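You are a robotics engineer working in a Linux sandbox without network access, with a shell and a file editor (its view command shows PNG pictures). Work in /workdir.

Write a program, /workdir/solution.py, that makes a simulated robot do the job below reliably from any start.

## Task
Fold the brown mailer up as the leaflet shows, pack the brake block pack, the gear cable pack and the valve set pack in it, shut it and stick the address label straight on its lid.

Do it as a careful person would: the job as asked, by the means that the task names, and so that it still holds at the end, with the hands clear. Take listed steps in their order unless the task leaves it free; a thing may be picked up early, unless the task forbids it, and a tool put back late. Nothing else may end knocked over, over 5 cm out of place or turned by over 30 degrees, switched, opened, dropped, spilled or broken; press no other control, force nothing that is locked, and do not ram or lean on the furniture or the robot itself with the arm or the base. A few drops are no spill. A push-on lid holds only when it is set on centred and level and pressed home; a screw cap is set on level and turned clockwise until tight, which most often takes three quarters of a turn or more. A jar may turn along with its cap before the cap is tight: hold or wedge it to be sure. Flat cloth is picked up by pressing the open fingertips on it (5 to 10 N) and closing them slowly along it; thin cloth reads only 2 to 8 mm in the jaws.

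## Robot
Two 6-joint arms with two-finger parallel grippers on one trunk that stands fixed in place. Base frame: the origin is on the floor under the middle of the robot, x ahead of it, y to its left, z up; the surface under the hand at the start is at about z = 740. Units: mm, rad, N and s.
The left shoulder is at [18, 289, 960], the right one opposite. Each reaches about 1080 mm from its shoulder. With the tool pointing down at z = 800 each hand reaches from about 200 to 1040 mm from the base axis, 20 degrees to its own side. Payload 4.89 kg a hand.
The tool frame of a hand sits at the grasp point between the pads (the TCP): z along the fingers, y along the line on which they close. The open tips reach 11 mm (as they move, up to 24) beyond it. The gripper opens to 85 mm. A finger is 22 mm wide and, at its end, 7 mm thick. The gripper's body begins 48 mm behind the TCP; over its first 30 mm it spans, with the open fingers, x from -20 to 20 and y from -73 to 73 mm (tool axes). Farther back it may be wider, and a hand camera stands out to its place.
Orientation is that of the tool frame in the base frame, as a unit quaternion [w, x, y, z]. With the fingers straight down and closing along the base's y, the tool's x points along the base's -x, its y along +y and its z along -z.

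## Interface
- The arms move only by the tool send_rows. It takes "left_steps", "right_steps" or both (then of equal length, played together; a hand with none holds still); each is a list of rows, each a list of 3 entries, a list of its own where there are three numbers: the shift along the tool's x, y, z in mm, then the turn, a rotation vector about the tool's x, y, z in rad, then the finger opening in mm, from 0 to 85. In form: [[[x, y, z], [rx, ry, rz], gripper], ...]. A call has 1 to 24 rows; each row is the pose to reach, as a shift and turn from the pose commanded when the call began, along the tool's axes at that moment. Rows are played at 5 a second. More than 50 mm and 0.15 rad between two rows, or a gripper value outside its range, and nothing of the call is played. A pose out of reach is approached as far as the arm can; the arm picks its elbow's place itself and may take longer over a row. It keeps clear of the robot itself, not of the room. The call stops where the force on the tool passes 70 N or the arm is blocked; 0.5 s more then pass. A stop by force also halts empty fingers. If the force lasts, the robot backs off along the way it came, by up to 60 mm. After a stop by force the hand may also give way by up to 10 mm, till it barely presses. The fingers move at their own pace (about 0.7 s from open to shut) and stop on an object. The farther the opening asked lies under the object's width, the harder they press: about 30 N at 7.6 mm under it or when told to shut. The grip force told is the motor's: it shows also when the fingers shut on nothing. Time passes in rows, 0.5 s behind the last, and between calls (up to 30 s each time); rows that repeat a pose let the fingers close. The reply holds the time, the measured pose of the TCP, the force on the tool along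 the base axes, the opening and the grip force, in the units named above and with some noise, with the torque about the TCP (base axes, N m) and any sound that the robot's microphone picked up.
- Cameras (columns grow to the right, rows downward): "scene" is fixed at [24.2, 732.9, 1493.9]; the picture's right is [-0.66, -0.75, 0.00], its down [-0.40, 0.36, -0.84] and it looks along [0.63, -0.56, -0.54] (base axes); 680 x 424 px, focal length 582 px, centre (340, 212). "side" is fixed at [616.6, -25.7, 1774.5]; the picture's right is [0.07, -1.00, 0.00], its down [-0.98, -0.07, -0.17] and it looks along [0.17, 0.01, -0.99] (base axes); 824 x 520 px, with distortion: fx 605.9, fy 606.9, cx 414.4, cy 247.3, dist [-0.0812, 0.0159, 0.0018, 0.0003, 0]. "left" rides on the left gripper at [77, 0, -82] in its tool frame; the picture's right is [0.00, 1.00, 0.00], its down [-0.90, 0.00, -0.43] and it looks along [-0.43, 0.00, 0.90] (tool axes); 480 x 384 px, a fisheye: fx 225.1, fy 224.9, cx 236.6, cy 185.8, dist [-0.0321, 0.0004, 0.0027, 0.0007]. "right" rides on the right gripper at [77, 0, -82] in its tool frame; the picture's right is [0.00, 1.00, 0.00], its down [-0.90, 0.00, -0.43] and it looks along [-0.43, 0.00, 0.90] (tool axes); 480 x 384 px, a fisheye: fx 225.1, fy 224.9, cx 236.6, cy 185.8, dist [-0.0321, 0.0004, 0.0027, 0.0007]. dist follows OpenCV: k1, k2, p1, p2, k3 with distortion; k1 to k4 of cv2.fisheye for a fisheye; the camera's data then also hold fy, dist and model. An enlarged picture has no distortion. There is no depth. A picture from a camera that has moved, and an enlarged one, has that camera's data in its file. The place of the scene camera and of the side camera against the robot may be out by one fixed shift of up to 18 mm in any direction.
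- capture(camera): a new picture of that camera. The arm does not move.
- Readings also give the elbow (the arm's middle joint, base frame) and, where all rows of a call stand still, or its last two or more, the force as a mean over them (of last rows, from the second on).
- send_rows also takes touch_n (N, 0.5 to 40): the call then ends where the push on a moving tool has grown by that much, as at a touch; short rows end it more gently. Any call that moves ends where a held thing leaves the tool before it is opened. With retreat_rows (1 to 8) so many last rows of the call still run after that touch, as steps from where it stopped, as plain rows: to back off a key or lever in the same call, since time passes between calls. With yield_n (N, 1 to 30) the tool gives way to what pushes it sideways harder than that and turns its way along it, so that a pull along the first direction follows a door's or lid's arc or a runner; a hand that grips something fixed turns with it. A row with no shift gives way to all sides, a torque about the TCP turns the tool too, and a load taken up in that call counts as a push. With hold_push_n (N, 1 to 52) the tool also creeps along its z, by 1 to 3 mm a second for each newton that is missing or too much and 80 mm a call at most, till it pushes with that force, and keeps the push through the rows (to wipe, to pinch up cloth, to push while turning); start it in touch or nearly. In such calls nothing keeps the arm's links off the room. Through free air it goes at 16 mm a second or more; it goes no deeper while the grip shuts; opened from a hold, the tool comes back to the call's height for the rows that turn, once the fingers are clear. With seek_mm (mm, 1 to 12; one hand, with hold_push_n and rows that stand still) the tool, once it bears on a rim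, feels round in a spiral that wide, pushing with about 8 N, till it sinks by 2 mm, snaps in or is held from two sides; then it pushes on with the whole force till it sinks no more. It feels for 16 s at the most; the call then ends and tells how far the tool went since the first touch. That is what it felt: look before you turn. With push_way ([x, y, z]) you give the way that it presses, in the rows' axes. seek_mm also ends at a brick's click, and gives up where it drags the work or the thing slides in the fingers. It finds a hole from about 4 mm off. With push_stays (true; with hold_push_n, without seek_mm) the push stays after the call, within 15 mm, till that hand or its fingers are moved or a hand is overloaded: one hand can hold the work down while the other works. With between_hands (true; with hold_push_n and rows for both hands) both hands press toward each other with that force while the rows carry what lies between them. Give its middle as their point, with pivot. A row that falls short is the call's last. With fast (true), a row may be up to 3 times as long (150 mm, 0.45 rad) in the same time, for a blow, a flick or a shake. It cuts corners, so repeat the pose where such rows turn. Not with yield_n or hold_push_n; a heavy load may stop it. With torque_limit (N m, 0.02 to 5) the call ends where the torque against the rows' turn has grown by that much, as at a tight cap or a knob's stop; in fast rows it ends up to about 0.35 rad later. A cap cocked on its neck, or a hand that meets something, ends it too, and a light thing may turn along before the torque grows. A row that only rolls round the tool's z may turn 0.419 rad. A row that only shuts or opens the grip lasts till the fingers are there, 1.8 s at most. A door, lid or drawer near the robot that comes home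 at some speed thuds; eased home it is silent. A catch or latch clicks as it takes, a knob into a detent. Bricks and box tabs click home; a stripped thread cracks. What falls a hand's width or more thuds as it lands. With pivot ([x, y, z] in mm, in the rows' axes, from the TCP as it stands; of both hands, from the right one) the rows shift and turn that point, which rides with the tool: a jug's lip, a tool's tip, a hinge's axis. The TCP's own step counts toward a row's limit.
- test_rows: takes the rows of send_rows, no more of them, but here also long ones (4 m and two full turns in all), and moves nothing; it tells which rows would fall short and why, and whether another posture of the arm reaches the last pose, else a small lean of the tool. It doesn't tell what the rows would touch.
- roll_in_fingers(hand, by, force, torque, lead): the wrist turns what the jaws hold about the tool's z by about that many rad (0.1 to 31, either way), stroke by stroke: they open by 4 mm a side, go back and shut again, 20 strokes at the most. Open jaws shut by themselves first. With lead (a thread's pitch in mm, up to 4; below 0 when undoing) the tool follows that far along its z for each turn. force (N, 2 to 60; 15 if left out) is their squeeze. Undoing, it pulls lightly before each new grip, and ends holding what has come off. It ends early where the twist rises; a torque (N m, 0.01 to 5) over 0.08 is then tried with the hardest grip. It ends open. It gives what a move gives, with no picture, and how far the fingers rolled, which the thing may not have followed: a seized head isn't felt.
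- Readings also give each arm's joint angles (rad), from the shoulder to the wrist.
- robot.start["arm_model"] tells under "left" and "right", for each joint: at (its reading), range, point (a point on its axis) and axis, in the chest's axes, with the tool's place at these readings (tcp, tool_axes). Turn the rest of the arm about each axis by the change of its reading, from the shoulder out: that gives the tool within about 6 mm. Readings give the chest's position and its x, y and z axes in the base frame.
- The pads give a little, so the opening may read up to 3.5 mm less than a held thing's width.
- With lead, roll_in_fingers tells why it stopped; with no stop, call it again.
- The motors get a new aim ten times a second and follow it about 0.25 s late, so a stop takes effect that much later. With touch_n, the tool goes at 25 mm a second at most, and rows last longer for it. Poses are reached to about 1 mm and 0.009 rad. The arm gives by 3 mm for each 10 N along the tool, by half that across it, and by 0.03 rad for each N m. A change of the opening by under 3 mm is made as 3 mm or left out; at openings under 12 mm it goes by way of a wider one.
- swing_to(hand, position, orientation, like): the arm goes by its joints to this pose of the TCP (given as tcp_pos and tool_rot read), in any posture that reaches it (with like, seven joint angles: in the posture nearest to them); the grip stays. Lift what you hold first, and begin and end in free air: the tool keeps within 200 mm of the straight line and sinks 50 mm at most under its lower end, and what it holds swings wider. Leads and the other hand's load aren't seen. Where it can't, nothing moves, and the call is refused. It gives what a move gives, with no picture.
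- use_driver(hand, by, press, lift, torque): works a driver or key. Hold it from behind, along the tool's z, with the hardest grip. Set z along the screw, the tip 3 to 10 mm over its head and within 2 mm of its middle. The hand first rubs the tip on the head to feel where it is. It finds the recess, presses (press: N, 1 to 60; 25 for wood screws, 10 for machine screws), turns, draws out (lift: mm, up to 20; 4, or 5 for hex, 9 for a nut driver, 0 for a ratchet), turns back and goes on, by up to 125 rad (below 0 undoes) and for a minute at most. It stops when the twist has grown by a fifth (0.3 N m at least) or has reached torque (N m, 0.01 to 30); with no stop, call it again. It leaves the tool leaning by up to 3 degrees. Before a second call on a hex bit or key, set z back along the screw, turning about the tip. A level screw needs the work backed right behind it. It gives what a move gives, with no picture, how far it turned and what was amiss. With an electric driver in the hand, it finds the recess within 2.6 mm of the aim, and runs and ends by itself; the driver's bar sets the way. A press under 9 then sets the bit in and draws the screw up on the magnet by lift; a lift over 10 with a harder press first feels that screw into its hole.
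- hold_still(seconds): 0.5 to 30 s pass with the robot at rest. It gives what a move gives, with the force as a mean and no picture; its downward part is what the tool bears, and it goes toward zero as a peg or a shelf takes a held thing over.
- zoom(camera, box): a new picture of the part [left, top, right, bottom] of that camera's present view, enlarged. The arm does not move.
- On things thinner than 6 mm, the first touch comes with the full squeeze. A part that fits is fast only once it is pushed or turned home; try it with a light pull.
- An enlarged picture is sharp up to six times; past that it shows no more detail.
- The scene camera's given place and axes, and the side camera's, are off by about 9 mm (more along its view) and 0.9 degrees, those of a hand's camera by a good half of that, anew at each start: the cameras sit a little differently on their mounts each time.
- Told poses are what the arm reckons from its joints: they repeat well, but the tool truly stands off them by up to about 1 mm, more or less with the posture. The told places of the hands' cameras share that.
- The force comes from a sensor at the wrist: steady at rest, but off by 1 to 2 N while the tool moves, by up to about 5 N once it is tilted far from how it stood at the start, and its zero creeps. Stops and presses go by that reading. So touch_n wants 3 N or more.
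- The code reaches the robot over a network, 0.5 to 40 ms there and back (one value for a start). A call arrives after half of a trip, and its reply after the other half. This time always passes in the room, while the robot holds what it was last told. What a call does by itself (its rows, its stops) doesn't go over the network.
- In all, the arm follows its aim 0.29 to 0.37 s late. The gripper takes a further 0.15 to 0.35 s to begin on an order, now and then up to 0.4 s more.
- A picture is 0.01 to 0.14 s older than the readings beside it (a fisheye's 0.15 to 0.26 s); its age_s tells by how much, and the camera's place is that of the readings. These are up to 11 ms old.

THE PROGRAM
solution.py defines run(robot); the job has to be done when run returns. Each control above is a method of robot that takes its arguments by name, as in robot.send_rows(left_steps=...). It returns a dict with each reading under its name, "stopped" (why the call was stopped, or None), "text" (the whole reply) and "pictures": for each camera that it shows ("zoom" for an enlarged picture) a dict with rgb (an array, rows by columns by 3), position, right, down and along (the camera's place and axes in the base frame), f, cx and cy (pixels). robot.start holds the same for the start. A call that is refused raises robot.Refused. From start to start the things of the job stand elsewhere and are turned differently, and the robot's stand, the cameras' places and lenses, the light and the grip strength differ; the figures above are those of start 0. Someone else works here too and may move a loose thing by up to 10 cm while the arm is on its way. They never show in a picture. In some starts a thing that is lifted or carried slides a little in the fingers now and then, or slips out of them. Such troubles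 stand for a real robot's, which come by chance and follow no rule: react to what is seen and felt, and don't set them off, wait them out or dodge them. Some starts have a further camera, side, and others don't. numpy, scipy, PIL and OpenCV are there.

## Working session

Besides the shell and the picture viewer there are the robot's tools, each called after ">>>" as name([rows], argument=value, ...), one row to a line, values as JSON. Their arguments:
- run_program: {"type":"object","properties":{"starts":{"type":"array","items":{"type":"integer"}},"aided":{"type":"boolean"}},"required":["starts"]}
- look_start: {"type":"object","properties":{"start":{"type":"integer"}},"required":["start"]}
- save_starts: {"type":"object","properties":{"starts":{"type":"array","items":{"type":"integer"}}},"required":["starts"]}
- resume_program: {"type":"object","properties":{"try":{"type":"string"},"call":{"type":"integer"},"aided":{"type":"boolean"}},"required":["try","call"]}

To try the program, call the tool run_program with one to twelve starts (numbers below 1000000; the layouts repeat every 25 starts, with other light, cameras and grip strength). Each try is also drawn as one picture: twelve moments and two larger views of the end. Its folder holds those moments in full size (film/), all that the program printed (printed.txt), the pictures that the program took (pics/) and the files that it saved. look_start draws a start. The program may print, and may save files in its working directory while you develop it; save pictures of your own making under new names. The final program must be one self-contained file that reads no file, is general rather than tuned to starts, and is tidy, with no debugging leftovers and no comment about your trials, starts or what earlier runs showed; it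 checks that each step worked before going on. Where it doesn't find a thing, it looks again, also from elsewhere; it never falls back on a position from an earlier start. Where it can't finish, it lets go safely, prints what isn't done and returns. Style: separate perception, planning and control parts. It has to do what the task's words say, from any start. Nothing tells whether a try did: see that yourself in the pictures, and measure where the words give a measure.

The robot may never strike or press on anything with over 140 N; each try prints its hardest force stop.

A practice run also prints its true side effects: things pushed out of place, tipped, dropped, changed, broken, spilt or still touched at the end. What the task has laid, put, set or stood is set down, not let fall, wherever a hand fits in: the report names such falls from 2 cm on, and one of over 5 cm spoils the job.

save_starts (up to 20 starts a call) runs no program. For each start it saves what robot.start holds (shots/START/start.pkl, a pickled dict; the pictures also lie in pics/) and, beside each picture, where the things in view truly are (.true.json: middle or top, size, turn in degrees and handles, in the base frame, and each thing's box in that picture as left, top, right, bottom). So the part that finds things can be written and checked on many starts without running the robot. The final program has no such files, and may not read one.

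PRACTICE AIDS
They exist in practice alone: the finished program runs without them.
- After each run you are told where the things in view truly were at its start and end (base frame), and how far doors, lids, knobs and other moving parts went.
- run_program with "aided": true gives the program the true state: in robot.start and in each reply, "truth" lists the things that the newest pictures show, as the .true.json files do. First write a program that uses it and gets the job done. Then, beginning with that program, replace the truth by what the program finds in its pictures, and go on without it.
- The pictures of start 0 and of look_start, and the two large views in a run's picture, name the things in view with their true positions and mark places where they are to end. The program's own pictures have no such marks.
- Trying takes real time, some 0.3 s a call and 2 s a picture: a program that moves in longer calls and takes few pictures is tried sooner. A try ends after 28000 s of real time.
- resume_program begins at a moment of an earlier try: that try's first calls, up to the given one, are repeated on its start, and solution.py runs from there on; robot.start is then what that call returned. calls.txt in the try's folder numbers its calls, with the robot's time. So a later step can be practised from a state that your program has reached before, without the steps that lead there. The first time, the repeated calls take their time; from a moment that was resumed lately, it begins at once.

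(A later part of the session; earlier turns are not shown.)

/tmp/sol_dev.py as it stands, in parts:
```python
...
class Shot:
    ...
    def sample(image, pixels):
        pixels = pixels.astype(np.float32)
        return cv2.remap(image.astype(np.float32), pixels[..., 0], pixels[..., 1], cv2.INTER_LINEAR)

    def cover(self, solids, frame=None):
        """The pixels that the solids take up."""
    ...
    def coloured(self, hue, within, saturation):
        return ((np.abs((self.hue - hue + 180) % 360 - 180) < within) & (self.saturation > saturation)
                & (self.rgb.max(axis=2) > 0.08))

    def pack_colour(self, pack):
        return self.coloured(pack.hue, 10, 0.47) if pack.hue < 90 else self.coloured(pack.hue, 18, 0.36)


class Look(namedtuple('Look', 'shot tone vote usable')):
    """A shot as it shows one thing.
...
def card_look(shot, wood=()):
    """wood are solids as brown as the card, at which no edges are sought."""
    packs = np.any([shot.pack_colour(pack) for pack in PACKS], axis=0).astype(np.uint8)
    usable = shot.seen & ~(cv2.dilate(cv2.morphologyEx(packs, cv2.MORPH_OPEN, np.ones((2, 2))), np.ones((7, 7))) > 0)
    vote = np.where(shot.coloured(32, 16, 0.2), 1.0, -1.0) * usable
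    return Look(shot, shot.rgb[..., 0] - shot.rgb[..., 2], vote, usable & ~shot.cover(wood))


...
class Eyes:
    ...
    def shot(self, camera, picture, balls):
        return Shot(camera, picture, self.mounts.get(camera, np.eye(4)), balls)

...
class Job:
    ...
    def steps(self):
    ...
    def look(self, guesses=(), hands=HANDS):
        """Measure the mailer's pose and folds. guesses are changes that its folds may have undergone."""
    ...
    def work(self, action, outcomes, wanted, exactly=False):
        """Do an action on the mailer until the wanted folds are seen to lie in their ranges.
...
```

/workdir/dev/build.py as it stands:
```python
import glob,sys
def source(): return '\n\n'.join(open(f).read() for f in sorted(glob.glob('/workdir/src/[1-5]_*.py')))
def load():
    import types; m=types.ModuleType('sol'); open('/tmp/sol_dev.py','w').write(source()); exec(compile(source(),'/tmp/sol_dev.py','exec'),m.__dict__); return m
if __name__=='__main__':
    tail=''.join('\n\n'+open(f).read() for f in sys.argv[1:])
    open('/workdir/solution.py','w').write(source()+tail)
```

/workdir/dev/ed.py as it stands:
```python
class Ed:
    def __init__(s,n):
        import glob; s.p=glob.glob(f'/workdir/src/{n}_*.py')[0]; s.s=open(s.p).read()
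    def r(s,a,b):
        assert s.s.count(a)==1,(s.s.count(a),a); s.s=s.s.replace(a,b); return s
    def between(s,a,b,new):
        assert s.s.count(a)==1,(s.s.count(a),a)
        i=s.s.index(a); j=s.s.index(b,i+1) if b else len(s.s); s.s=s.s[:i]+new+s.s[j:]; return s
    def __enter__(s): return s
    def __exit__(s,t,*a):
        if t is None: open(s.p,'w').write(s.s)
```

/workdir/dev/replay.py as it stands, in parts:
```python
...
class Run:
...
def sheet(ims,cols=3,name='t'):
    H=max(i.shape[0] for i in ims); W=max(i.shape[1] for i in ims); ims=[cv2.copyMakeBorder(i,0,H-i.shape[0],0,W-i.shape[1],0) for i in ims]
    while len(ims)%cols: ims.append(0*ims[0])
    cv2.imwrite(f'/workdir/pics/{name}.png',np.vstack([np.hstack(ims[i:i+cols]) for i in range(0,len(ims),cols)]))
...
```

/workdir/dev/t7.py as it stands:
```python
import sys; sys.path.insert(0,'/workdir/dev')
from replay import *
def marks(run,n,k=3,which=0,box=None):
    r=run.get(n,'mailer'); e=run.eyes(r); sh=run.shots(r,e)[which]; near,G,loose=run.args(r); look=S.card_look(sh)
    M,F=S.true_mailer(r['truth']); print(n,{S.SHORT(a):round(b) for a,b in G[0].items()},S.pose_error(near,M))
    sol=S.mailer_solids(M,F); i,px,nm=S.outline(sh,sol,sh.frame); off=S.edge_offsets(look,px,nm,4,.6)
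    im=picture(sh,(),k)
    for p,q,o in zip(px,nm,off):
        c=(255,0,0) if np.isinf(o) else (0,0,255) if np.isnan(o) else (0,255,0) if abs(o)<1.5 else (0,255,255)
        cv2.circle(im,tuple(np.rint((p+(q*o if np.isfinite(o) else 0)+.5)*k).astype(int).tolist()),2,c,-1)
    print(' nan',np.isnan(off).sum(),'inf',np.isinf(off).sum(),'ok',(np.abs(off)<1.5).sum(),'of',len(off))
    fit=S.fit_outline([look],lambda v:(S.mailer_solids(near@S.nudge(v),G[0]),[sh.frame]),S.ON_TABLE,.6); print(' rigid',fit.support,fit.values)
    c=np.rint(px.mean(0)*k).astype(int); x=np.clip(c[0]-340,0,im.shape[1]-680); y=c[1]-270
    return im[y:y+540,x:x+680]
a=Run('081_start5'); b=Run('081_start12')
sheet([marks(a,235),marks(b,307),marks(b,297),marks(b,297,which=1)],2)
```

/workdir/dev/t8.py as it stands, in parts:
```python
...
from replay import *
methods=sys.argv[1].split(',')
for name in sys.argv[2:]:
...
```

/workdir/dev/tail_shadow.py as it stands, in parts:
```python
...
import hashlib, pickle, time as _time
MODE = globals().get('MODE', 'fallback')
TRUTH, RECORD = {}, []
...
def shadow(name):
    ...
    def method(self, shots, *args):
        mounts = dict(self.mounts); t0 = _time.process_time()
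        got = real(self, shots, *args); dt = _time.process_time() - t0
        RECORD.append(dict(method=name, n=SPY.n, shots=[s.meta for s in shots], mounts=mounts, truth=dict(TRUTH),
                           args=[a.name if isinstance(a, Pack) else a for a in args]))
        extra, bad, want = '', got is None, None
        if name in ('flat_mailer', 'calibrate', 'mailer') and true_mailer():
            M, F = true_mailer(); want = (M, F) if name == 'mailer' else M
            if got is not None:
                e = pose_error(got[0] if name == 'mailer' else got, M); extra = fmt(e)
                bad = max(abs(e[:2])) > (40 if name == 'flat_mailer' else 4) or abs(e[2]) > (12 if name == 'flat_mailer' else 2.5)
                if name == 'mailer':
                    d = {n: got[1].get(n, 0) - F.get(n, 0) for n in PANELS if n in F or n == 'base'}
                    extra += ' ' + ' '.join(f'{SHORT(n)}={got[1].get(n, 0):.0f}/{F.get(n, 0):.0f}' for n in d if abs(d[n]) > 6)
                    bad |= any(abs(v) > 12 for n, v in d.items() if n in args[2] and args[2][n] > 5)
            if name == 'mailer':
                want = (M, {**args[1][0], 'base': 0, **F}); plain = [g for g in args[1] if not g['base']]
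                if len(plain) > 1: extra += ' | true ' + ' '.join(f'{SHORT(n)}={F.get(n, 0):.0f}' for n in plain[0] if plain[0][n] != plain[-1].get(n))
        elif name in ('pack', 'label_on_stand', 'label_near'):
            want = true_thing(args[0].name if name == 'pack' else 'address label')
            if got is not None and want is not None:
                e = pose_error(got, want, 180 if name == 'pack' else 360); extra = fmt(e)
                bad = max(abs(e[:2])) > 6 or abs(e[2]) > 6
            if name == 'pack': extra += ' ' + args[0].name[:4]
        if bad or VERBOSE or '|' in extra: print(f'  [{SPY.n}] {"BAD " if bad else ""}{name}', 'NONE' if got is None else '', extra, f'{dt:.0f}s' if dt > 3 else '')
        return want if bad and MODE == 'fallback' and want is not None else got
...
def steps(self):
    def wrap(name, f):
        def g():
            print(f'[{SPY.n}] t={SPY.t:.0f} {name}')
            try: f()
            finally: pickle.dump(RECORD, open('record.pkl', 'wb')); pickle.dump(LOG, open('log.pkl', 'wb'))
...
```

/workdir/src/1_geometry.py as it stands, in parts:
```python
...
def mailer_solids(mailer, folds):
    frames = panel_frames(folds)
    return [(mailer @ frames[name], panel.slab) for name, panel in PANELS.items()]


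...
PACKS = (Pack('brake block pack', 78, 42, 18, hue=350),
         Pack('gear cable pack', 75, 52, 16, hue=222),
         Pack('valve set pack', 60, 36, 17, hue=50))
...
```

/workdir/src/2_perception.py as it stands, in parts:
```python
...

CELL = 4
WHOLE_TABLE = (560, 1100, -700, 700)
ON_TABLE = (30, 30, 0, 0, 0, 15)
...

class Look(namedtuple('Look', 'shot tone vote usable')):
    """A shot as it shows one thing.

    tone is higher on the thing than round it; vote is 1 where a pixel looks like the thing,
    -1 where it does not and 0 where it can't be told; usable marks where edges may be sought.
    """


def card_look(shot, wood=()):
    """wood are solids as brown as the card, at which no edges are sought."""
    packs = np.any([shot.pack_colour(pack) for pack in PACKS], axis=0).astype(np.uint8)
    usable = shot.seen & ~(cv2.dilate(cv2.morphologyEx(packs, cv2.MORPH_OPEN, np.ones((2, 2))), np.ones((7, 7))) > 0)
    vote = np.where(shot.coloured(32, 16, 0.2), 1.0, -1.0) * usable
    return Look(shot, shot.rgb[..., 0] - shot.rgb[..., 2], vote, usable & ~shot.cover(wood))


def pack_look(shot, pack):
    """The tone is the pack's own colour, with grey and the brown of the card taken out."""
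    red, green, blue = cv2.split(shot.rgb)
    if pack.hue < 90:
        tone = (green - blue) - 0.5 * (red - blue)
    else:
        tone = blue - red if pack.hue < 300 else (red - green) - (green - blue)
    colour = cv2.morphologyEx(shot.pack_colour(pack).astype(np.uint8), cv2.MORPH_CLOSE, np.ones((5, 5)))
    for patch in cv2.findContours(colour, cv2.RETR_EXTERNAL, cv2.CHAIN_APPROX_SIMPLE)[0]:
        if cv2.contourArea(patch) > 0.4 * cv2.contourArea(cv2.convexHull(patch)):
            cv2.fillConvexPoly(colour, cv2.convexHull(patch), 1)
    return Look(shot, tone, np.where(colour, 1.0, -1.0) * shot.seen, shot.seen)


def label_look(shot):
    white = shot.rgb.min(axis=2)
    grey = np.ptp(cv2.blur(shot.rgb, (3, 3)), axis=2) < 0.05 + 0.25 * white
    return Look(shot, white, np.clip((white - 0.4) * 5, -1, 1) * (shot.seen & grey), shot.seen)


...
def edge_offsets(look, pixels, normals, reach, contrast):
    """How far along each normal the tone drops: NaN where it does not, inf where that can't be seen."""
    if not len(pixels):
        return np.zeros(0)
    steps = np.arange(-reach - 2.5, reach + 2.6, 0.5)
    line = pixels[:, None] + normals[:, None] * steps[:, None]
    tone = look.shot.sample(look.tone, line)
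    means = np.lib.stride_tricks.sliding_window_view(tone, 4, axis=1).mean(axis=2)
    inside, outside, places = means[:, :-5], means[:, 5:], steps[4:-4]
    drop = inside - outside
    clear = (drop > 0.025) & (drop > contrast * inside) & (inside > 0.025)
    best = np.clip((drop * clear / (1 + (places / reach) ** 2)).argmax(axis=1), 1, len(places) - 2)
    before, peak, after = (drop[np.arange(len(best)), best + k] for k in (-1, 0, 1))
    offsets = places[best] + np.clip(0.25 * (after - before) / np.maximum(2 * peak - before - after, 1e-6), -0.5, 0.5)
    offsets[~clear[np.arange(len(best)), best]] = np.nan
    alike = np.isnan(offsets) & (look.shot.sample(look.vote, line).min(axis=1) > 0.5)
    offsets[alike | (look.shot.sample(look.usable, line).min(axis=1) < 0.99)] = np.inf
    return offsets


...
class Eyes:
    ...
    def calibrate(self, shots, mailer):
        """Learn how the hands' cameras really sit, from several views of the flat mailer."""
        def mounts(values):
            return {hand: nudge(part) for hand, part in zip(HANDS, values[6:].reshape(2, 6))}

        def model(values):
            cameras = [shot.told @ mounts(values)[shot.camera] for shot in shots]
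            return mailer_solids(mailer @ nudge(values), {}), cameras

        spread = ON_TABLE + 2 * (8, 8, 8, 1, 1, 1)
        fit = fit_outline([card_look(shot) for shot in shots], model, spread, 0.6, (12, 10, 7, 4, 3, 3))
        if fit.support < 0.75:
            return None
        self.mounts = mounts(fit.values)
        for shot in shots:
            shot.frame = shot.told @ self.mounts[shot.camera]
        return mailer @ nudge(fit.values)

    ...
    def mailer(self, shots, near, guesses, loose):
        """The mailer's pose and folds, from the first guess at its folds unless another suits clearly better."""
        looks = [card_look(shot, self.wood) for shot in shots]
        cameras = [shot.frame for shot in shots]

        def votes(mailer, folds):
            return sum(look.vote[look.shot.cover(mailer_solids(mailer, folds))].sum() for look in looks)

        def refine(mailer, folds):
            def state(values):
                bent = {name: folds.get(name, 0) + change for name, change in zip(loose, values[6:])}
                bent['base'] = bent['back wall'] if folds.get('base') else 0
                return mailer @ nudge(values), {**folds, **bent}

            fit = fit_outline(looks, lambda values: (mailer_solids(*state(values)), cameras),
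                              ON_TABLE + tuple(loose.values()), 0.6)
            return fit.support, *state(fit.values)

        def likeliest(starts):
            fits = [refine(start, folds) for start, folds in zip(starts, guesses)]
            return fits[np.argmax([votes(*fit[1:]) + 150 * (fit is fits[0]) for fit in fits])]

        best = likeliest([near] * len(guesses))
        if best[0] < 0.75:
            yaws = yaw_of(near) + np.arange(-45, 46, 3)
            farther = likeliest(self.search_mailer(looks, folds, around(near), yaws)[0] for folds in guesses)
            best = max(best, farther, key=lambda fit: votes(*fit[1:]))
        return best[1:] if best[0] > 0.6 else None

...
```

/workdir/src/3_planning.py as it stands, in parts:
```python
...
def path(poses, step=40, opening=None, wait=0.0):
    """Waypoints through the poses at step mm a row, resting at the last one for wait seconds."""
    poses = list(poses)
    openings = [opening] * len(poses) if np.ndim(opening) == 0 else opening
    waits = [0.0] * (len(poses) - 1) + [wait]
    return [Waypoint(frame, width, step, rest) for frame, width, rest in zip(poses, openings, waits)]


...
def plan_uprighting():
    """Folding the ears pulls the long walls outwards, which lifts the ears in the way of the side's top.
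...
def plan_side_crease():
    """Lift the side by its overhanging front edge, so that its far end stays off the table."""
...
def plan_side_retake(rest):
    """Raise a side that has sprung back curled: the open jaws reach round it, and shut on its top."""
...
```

```bash
cd /workdir; export OMP_NUM_THREADS=1; python3 - <<'E'
s=open('dev/t7.py').read()
s=s[:s.index("a=Run(")].replace("S.card_look(sh)","S.card_look(sh,e.wood)")
open('dev/t7.py','w').write(s+"if __name__=='__main__': sheet([marks(Run(a.split(':')[0]),int(a.split(':')[1]),which=int((a.split(':')+['0'])[2])) for a in sys.argv[1:]],2)\n")
E
python3 dev/t7.py 081_start5:248 081_start5:349 077_start7:160 077_start7:200
```

```text
248 {'base': 0, 'bw': 89, 'fw': 89, 'lfe': 88, 'rfe': 89, 'lid': 0, 'lbe': 83, 'rbe': 89, 'row': 88, 'rwt': 91, 'riw': 88, 'tuck': 0, 'rw': 0, 'low': 30, 'lwt': 0, 'liw': 0, 'lw': 0} [-4.27 -0.35  0.52]
 nan 45 inf 248 ok 52 of 361
 rigid 0.4931506849315068 [ 0.59  0.52  0.    0.    0.   -0.32]
349 {'base': 0, 'bw': 89, 'fw': 89, 'lfe': 89, 'rfe': 89, 'lid': 0, 'lbe': 90, 'rbe': 89, 'row': 89, 'rwt': 91, 'riw': 88, 'tuck': 0, 'rw': 95, 'low': 87, 'lwt': 87, 'liw': 93, 'lw': 88} [ 0.42 -0.6  -0.38]
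 nan 66 inf 159 ok 86 of 322
 rigid 0.593939393939394 [-2.16 -1.42  0.    0.    0.    0.27]
160 {'base': 0, 'bw': 83, 'fw': 84, 'lfe': 81, 'rfe': 82, 'lid': -14, 'lbe': 85, 'rbe': 86, 'row': 29} [ 0.23 -0.66  0.02]
 nan 39 inf 256 ok 60 of 355
 rigid 0.6293103448275862 [-0.62  1.25  0.    0.    0.   -0.12]
200 {'base': 0, 'bw': 89, 'fw': 89, 'lfe': 81, 'rfe': 90, 'lid': -14, 'lbe': 85, 'rbe': 90, 'row': 89, 'rwt': 87, 'riw': 93, 'low': 30} [-2.69 -0.6   0.86]
 nan 30 inf 231 ok 84 of 351
 rigid 0.4691358024691358 [0.48 3.95 0.   0.   0.   0.54]
```

View /workdir/pics/t.png

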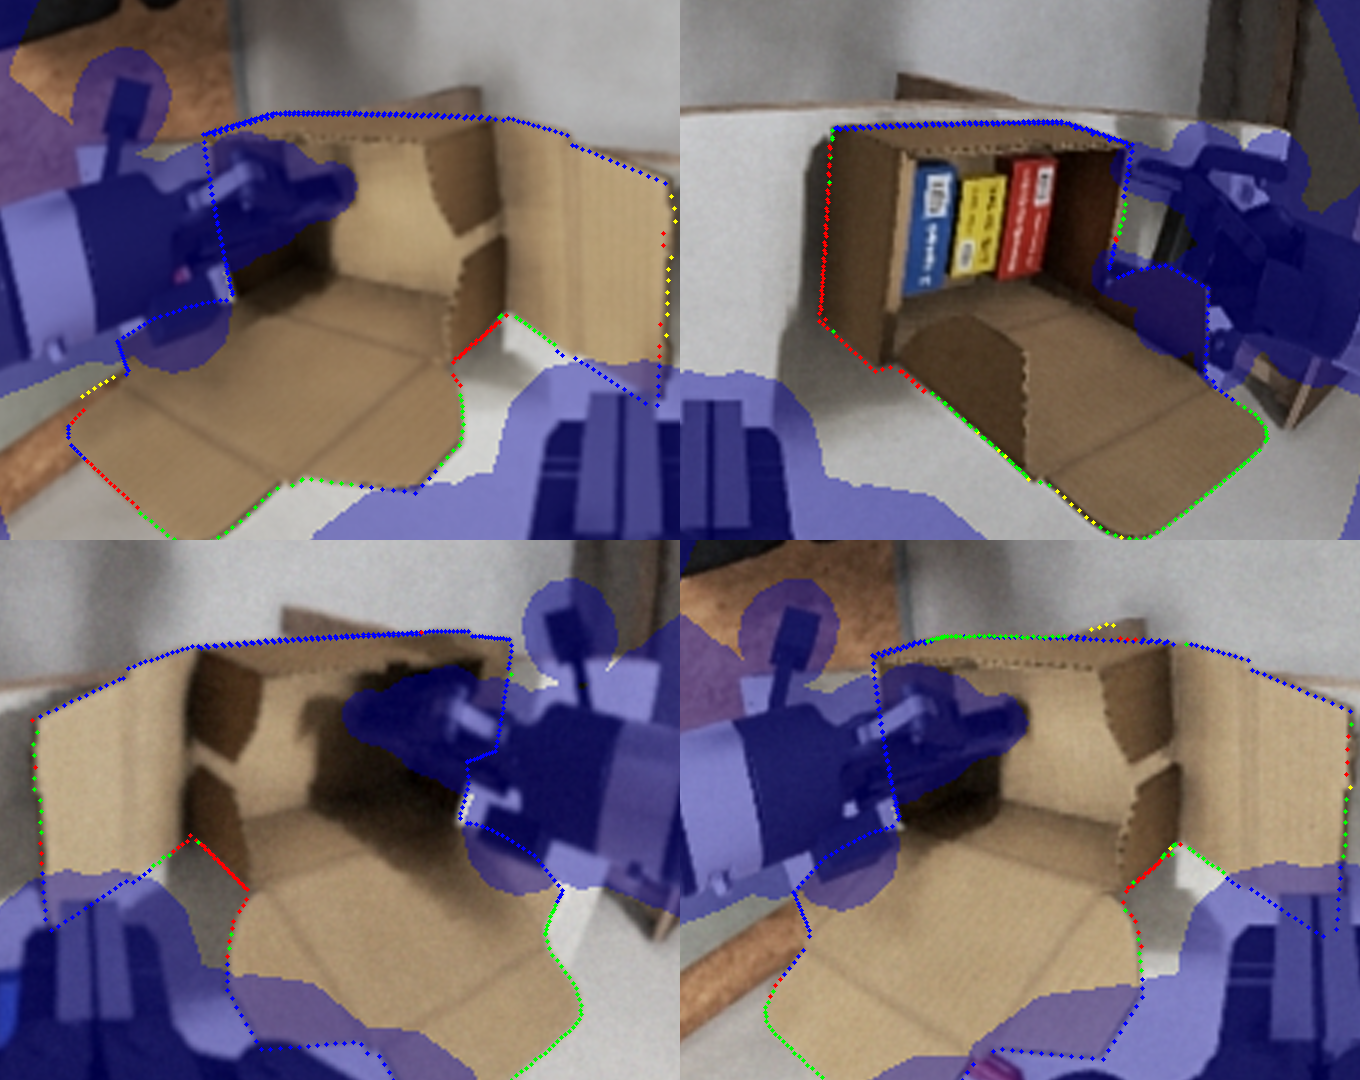

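```bash
cd /workdir; export OMP_NUM_THREADS=1; cat > /tmp/e.py <<'E'
import sys; sys.path.insert(0,'/workdir/dev')
from ed import Ed
with Ed(2) as e:
    e.r("'shot tone vote usable')","'shot tone purity vote usable')")
    e.r('''    tone is higher on the thing than round it; vote is 1 where a pixel looks like the thing,
    -1 where it does not and 0 where it can't be told; usable marks where edges may be sought.
''','''    tone is higher on the thing than round it, and so is purity, which shadows leave alone;
    vote is 1 where a pixel looks like the thing, -1 where it does not and 0 where it can't
    be told; usable marks where edges may be sought.
''')
    e.between("def card_look(","def pack_look",'''def card_look(shot, wood=np.False_):
    """wood marks pixels as brown as the card, among which no edges are sought."""
    packs = np.any([shot.pack_colour(pack) for pack in PACKS], axis=0).astype(np.uint8)
    usable = shot.seen & ~(cv2.dilate(cv2.morphologyEx(packs, cv2.MORPH_OPEN, np.ones((2, 2))), np.ones((7, 7))) > 0)
    vote = np.where(shot.coloured(32, 16, 0.2), 1.0, -1.0) * usable
    red, _, blue = cv2.split(shot.rgb)
    return Look(shot, red - blue, (red - blue) / (red + 0.05), vote, usable & ~wood)


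''')
    e.r("return Look(shot, tone, np.where","return Look(shot, tone, tone, np.where")
    e.r("return Look(shot, white, np.clip","return Look(shot, white, white, np.clip")
    e.between("    tone = look.shot.sample(look.tone, line)","    best = np.clip(",'''
    def sides(image):
        means = np.lib.stride_tricks.sliding_window_view(look.shot.sample(image, line), 4, axis=1).mean(axis=2)
        return means[:, :-5], means[:, 5:]

    drop, (inside, outside), places = np.subtract(*sides(look.tone)), sides(look.purity), steps[4:-4]
    clear = (drop > DROP) & (inside - outside > contrast * inside) & (inside > 0.025)
''')
    e.r("CELL = 4\nWHOLE","DROP = 0.015\nCARD_CONTRAST = 0.45\nCELL = 4\nWHOLE")
    e.r("model, spread, 0.6, (12","model, spread, CARD_CONTRAST, (12")
    e.r("tuple(loose.values()), 0.6)","tuple(loose.values()), CARD_CONTRAST)")
    e.r("looks = [card_look(shot, self.wood) for shot in shots]\n","""before = mailer_solids(near, guesses[0])
        looks = [card_look(shot, shot.cover(self.wood) & ~shot.cover(before)) for shot in shots]
""")
E
python3 /tmp/e.py; sed -i 's/S.card_look(sh,e.wood)/S.card_look(sh,sh.cover(e.wood)\&~sh.cover(S.mailer_solids(near,G[0])))/; s/,4,.6)/,4,S.CARD_CONTRAST)/; s/S.ON_TABLE,.6)/S.ON_TABLE,S.CARD_CONTRAST)/' dev/t7.py; sed -i 's/^methods=sys.argv/import os; exec(os.environ.get("X",""),S.__dict__)\nmethods=sys.argv/' dev/t8.py
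(X="CARD_CONTRAST=0.35" python3 dev/t8.py mailer 081 077_start7 070_start1_ 064_start4 > /tmp/b.txt 2>&1 &); python3 dev/t8.py mailer 081 077_start7 064_start4; sleep 4; cat /tmp/b.txt;  python3 dev/t7.py 081_start5:248 081_start5:349 077_start7:160 077_start7:200
```

```text
081_start12 44 [0.88 0.7  0.27] []
081_start5 39 [0.6  1.02 0.3 ] []
081_start9 45 [0.47 0.66 0.23] []
077_start7 41 [0.89 0.77 0.28] []
064_start4 46 [0.84 0.98 0.34] []
081_start12 44 [0.88 0.7  0.27] []
081_start5 39 [0.6  1.02 0.3 ] []
081_start9 45 [0.48 0.66 0.23] []
077_start7 41 [0.89 0.78 0.28] []
064_start4 46 [0.85 0.98 0.34] []
248 {'base': 0, 'bw': 89, 'fw': 89, 'lfe': 88, 'rfe': 89, 'lid': 0, 'lbe': 83, 'rbe': 89, 'row': 88, 'rwt': 91, 'riw': 88, 'tuck': 0, 'rw': 0, 'low': 30, 'lwt': 0, 'liw': 0, 'lw': 0} [-4.27 -0.35  0.52]
 nan 17 inf 161 ok 151 of 361
 rigid 0.702020202020202 [ 1.31 -0.03  0.    0.    0.   -0.29]
349 {'base': 0, 'bw': 89, 'fw': 89, 'lfe': 89, 'rfe': 89, 'lid': 0, 'lbe': 90, 'rbe': 89, 'row': 89, 'rwt': 91, 'riw': 88, 'tuck': 0, 'rw': 95, 'low': 87, 'lwt': 87, 'liw': 93, 'lw': 88} [ 0.42 -0.6  -0.38]
 nan 0 inf 159 ok 148 of 322
 rigid 0.9939759036144579 [-1.2  -1.95  0.    0.    0.    0.11]
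160 {'base': 0, 'bw': 83, 'fw': 84, 'lfe': 81, 'rfe': 82, 'lid': -14, 'lbe': 85, 'rbe': 86, 'row': 29} [ 0.23 -0.66  0.02]
 nan 20 inf 153 ok 166 of 355
 rigid 0.8309178743961353 [-1.74  0.88  0.    0.    0.   -0.36]
200 {'base': 0, 'bw': 89, 'fw': 89, 'lfe': 81, 'rfe': 90, 'lid': -14, 'lbe': 85, 'rbe': 90, 'row': 89, 'rwt': 87, 'riw': 93, 'low': 30} [-2.69 -0.6   0.86]
 nan 11 inf 170 ok 152 of 351
 rigid 0.8235294117647058 [ 3.98  0.67  0.    0.    0.   -0.46]
```

```bash
cd /workdir; cat > /tmp/e.py <<'E'
import sys; sys.path.insert(0,'/workdir/dev')
from ed import Ed
with Ed(2) as e:
    e.r("DROP = 0.015\n",""); e.r("drop > DROP","drop > 0.015")
with Ed(5) as e:
    e.between("        self.work(close, [{outer: 90","    # ---- Packing",'''        closed = {outer: 90, top: 87, inner: 93, f'{side} front ear': 90, f'{side} back ear': 90}
        self.work(close, [closed, {outer: 50, top: 37, inner: 65}, {outer: 41, top: 48, inner: 22}, {outer: 46}],
                  {outer: (82, 98)})
        self.folds.update({**closed, 'front wall': 89, 'back wall': 89})

''')
    e.r("if self.folds.get(inner, 0) < 30:","if self.folds.get(top, 0) + self.folds.get(inner, 0) < 35:")
    e.r("return plan_uprighting() + plan_side_retake(self.folds[outer])","return uprighting(side) + plan_side_retake(self.folds[outer])")
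    e.r("waypoints = (plan_uprighting() if side == 'right' else []) + plan_side_crease()","waypoints = uprighting(side) + plan_side_crease()")
    e.r('''class Job:''','''def uprighting(side):
    """The right side is closed first, and from then on it holds the long walls."""
    return plan_uprighting() if side == 'right' else []


class Job:''')
E
python3 /tmp/e.py; sed -i "s/^MODE = globals().get('MODE', 'fallback')/MODE = globals().get('MODE', 'watch')/; s/if bad or VERBOSE or '|' in extra:/if bad or VERBOSE:/; s/print(f'\[{SPY.n}\] t={SPY.t:.0f} {name}')/print(f'[{SPY.n}]', name.split()[0], name.split()[-2][:5], end='; ')/" dev/tail_shadow.py; python3 dev/build.py dev/tail_shadow.py
```

```text
(no output)
```

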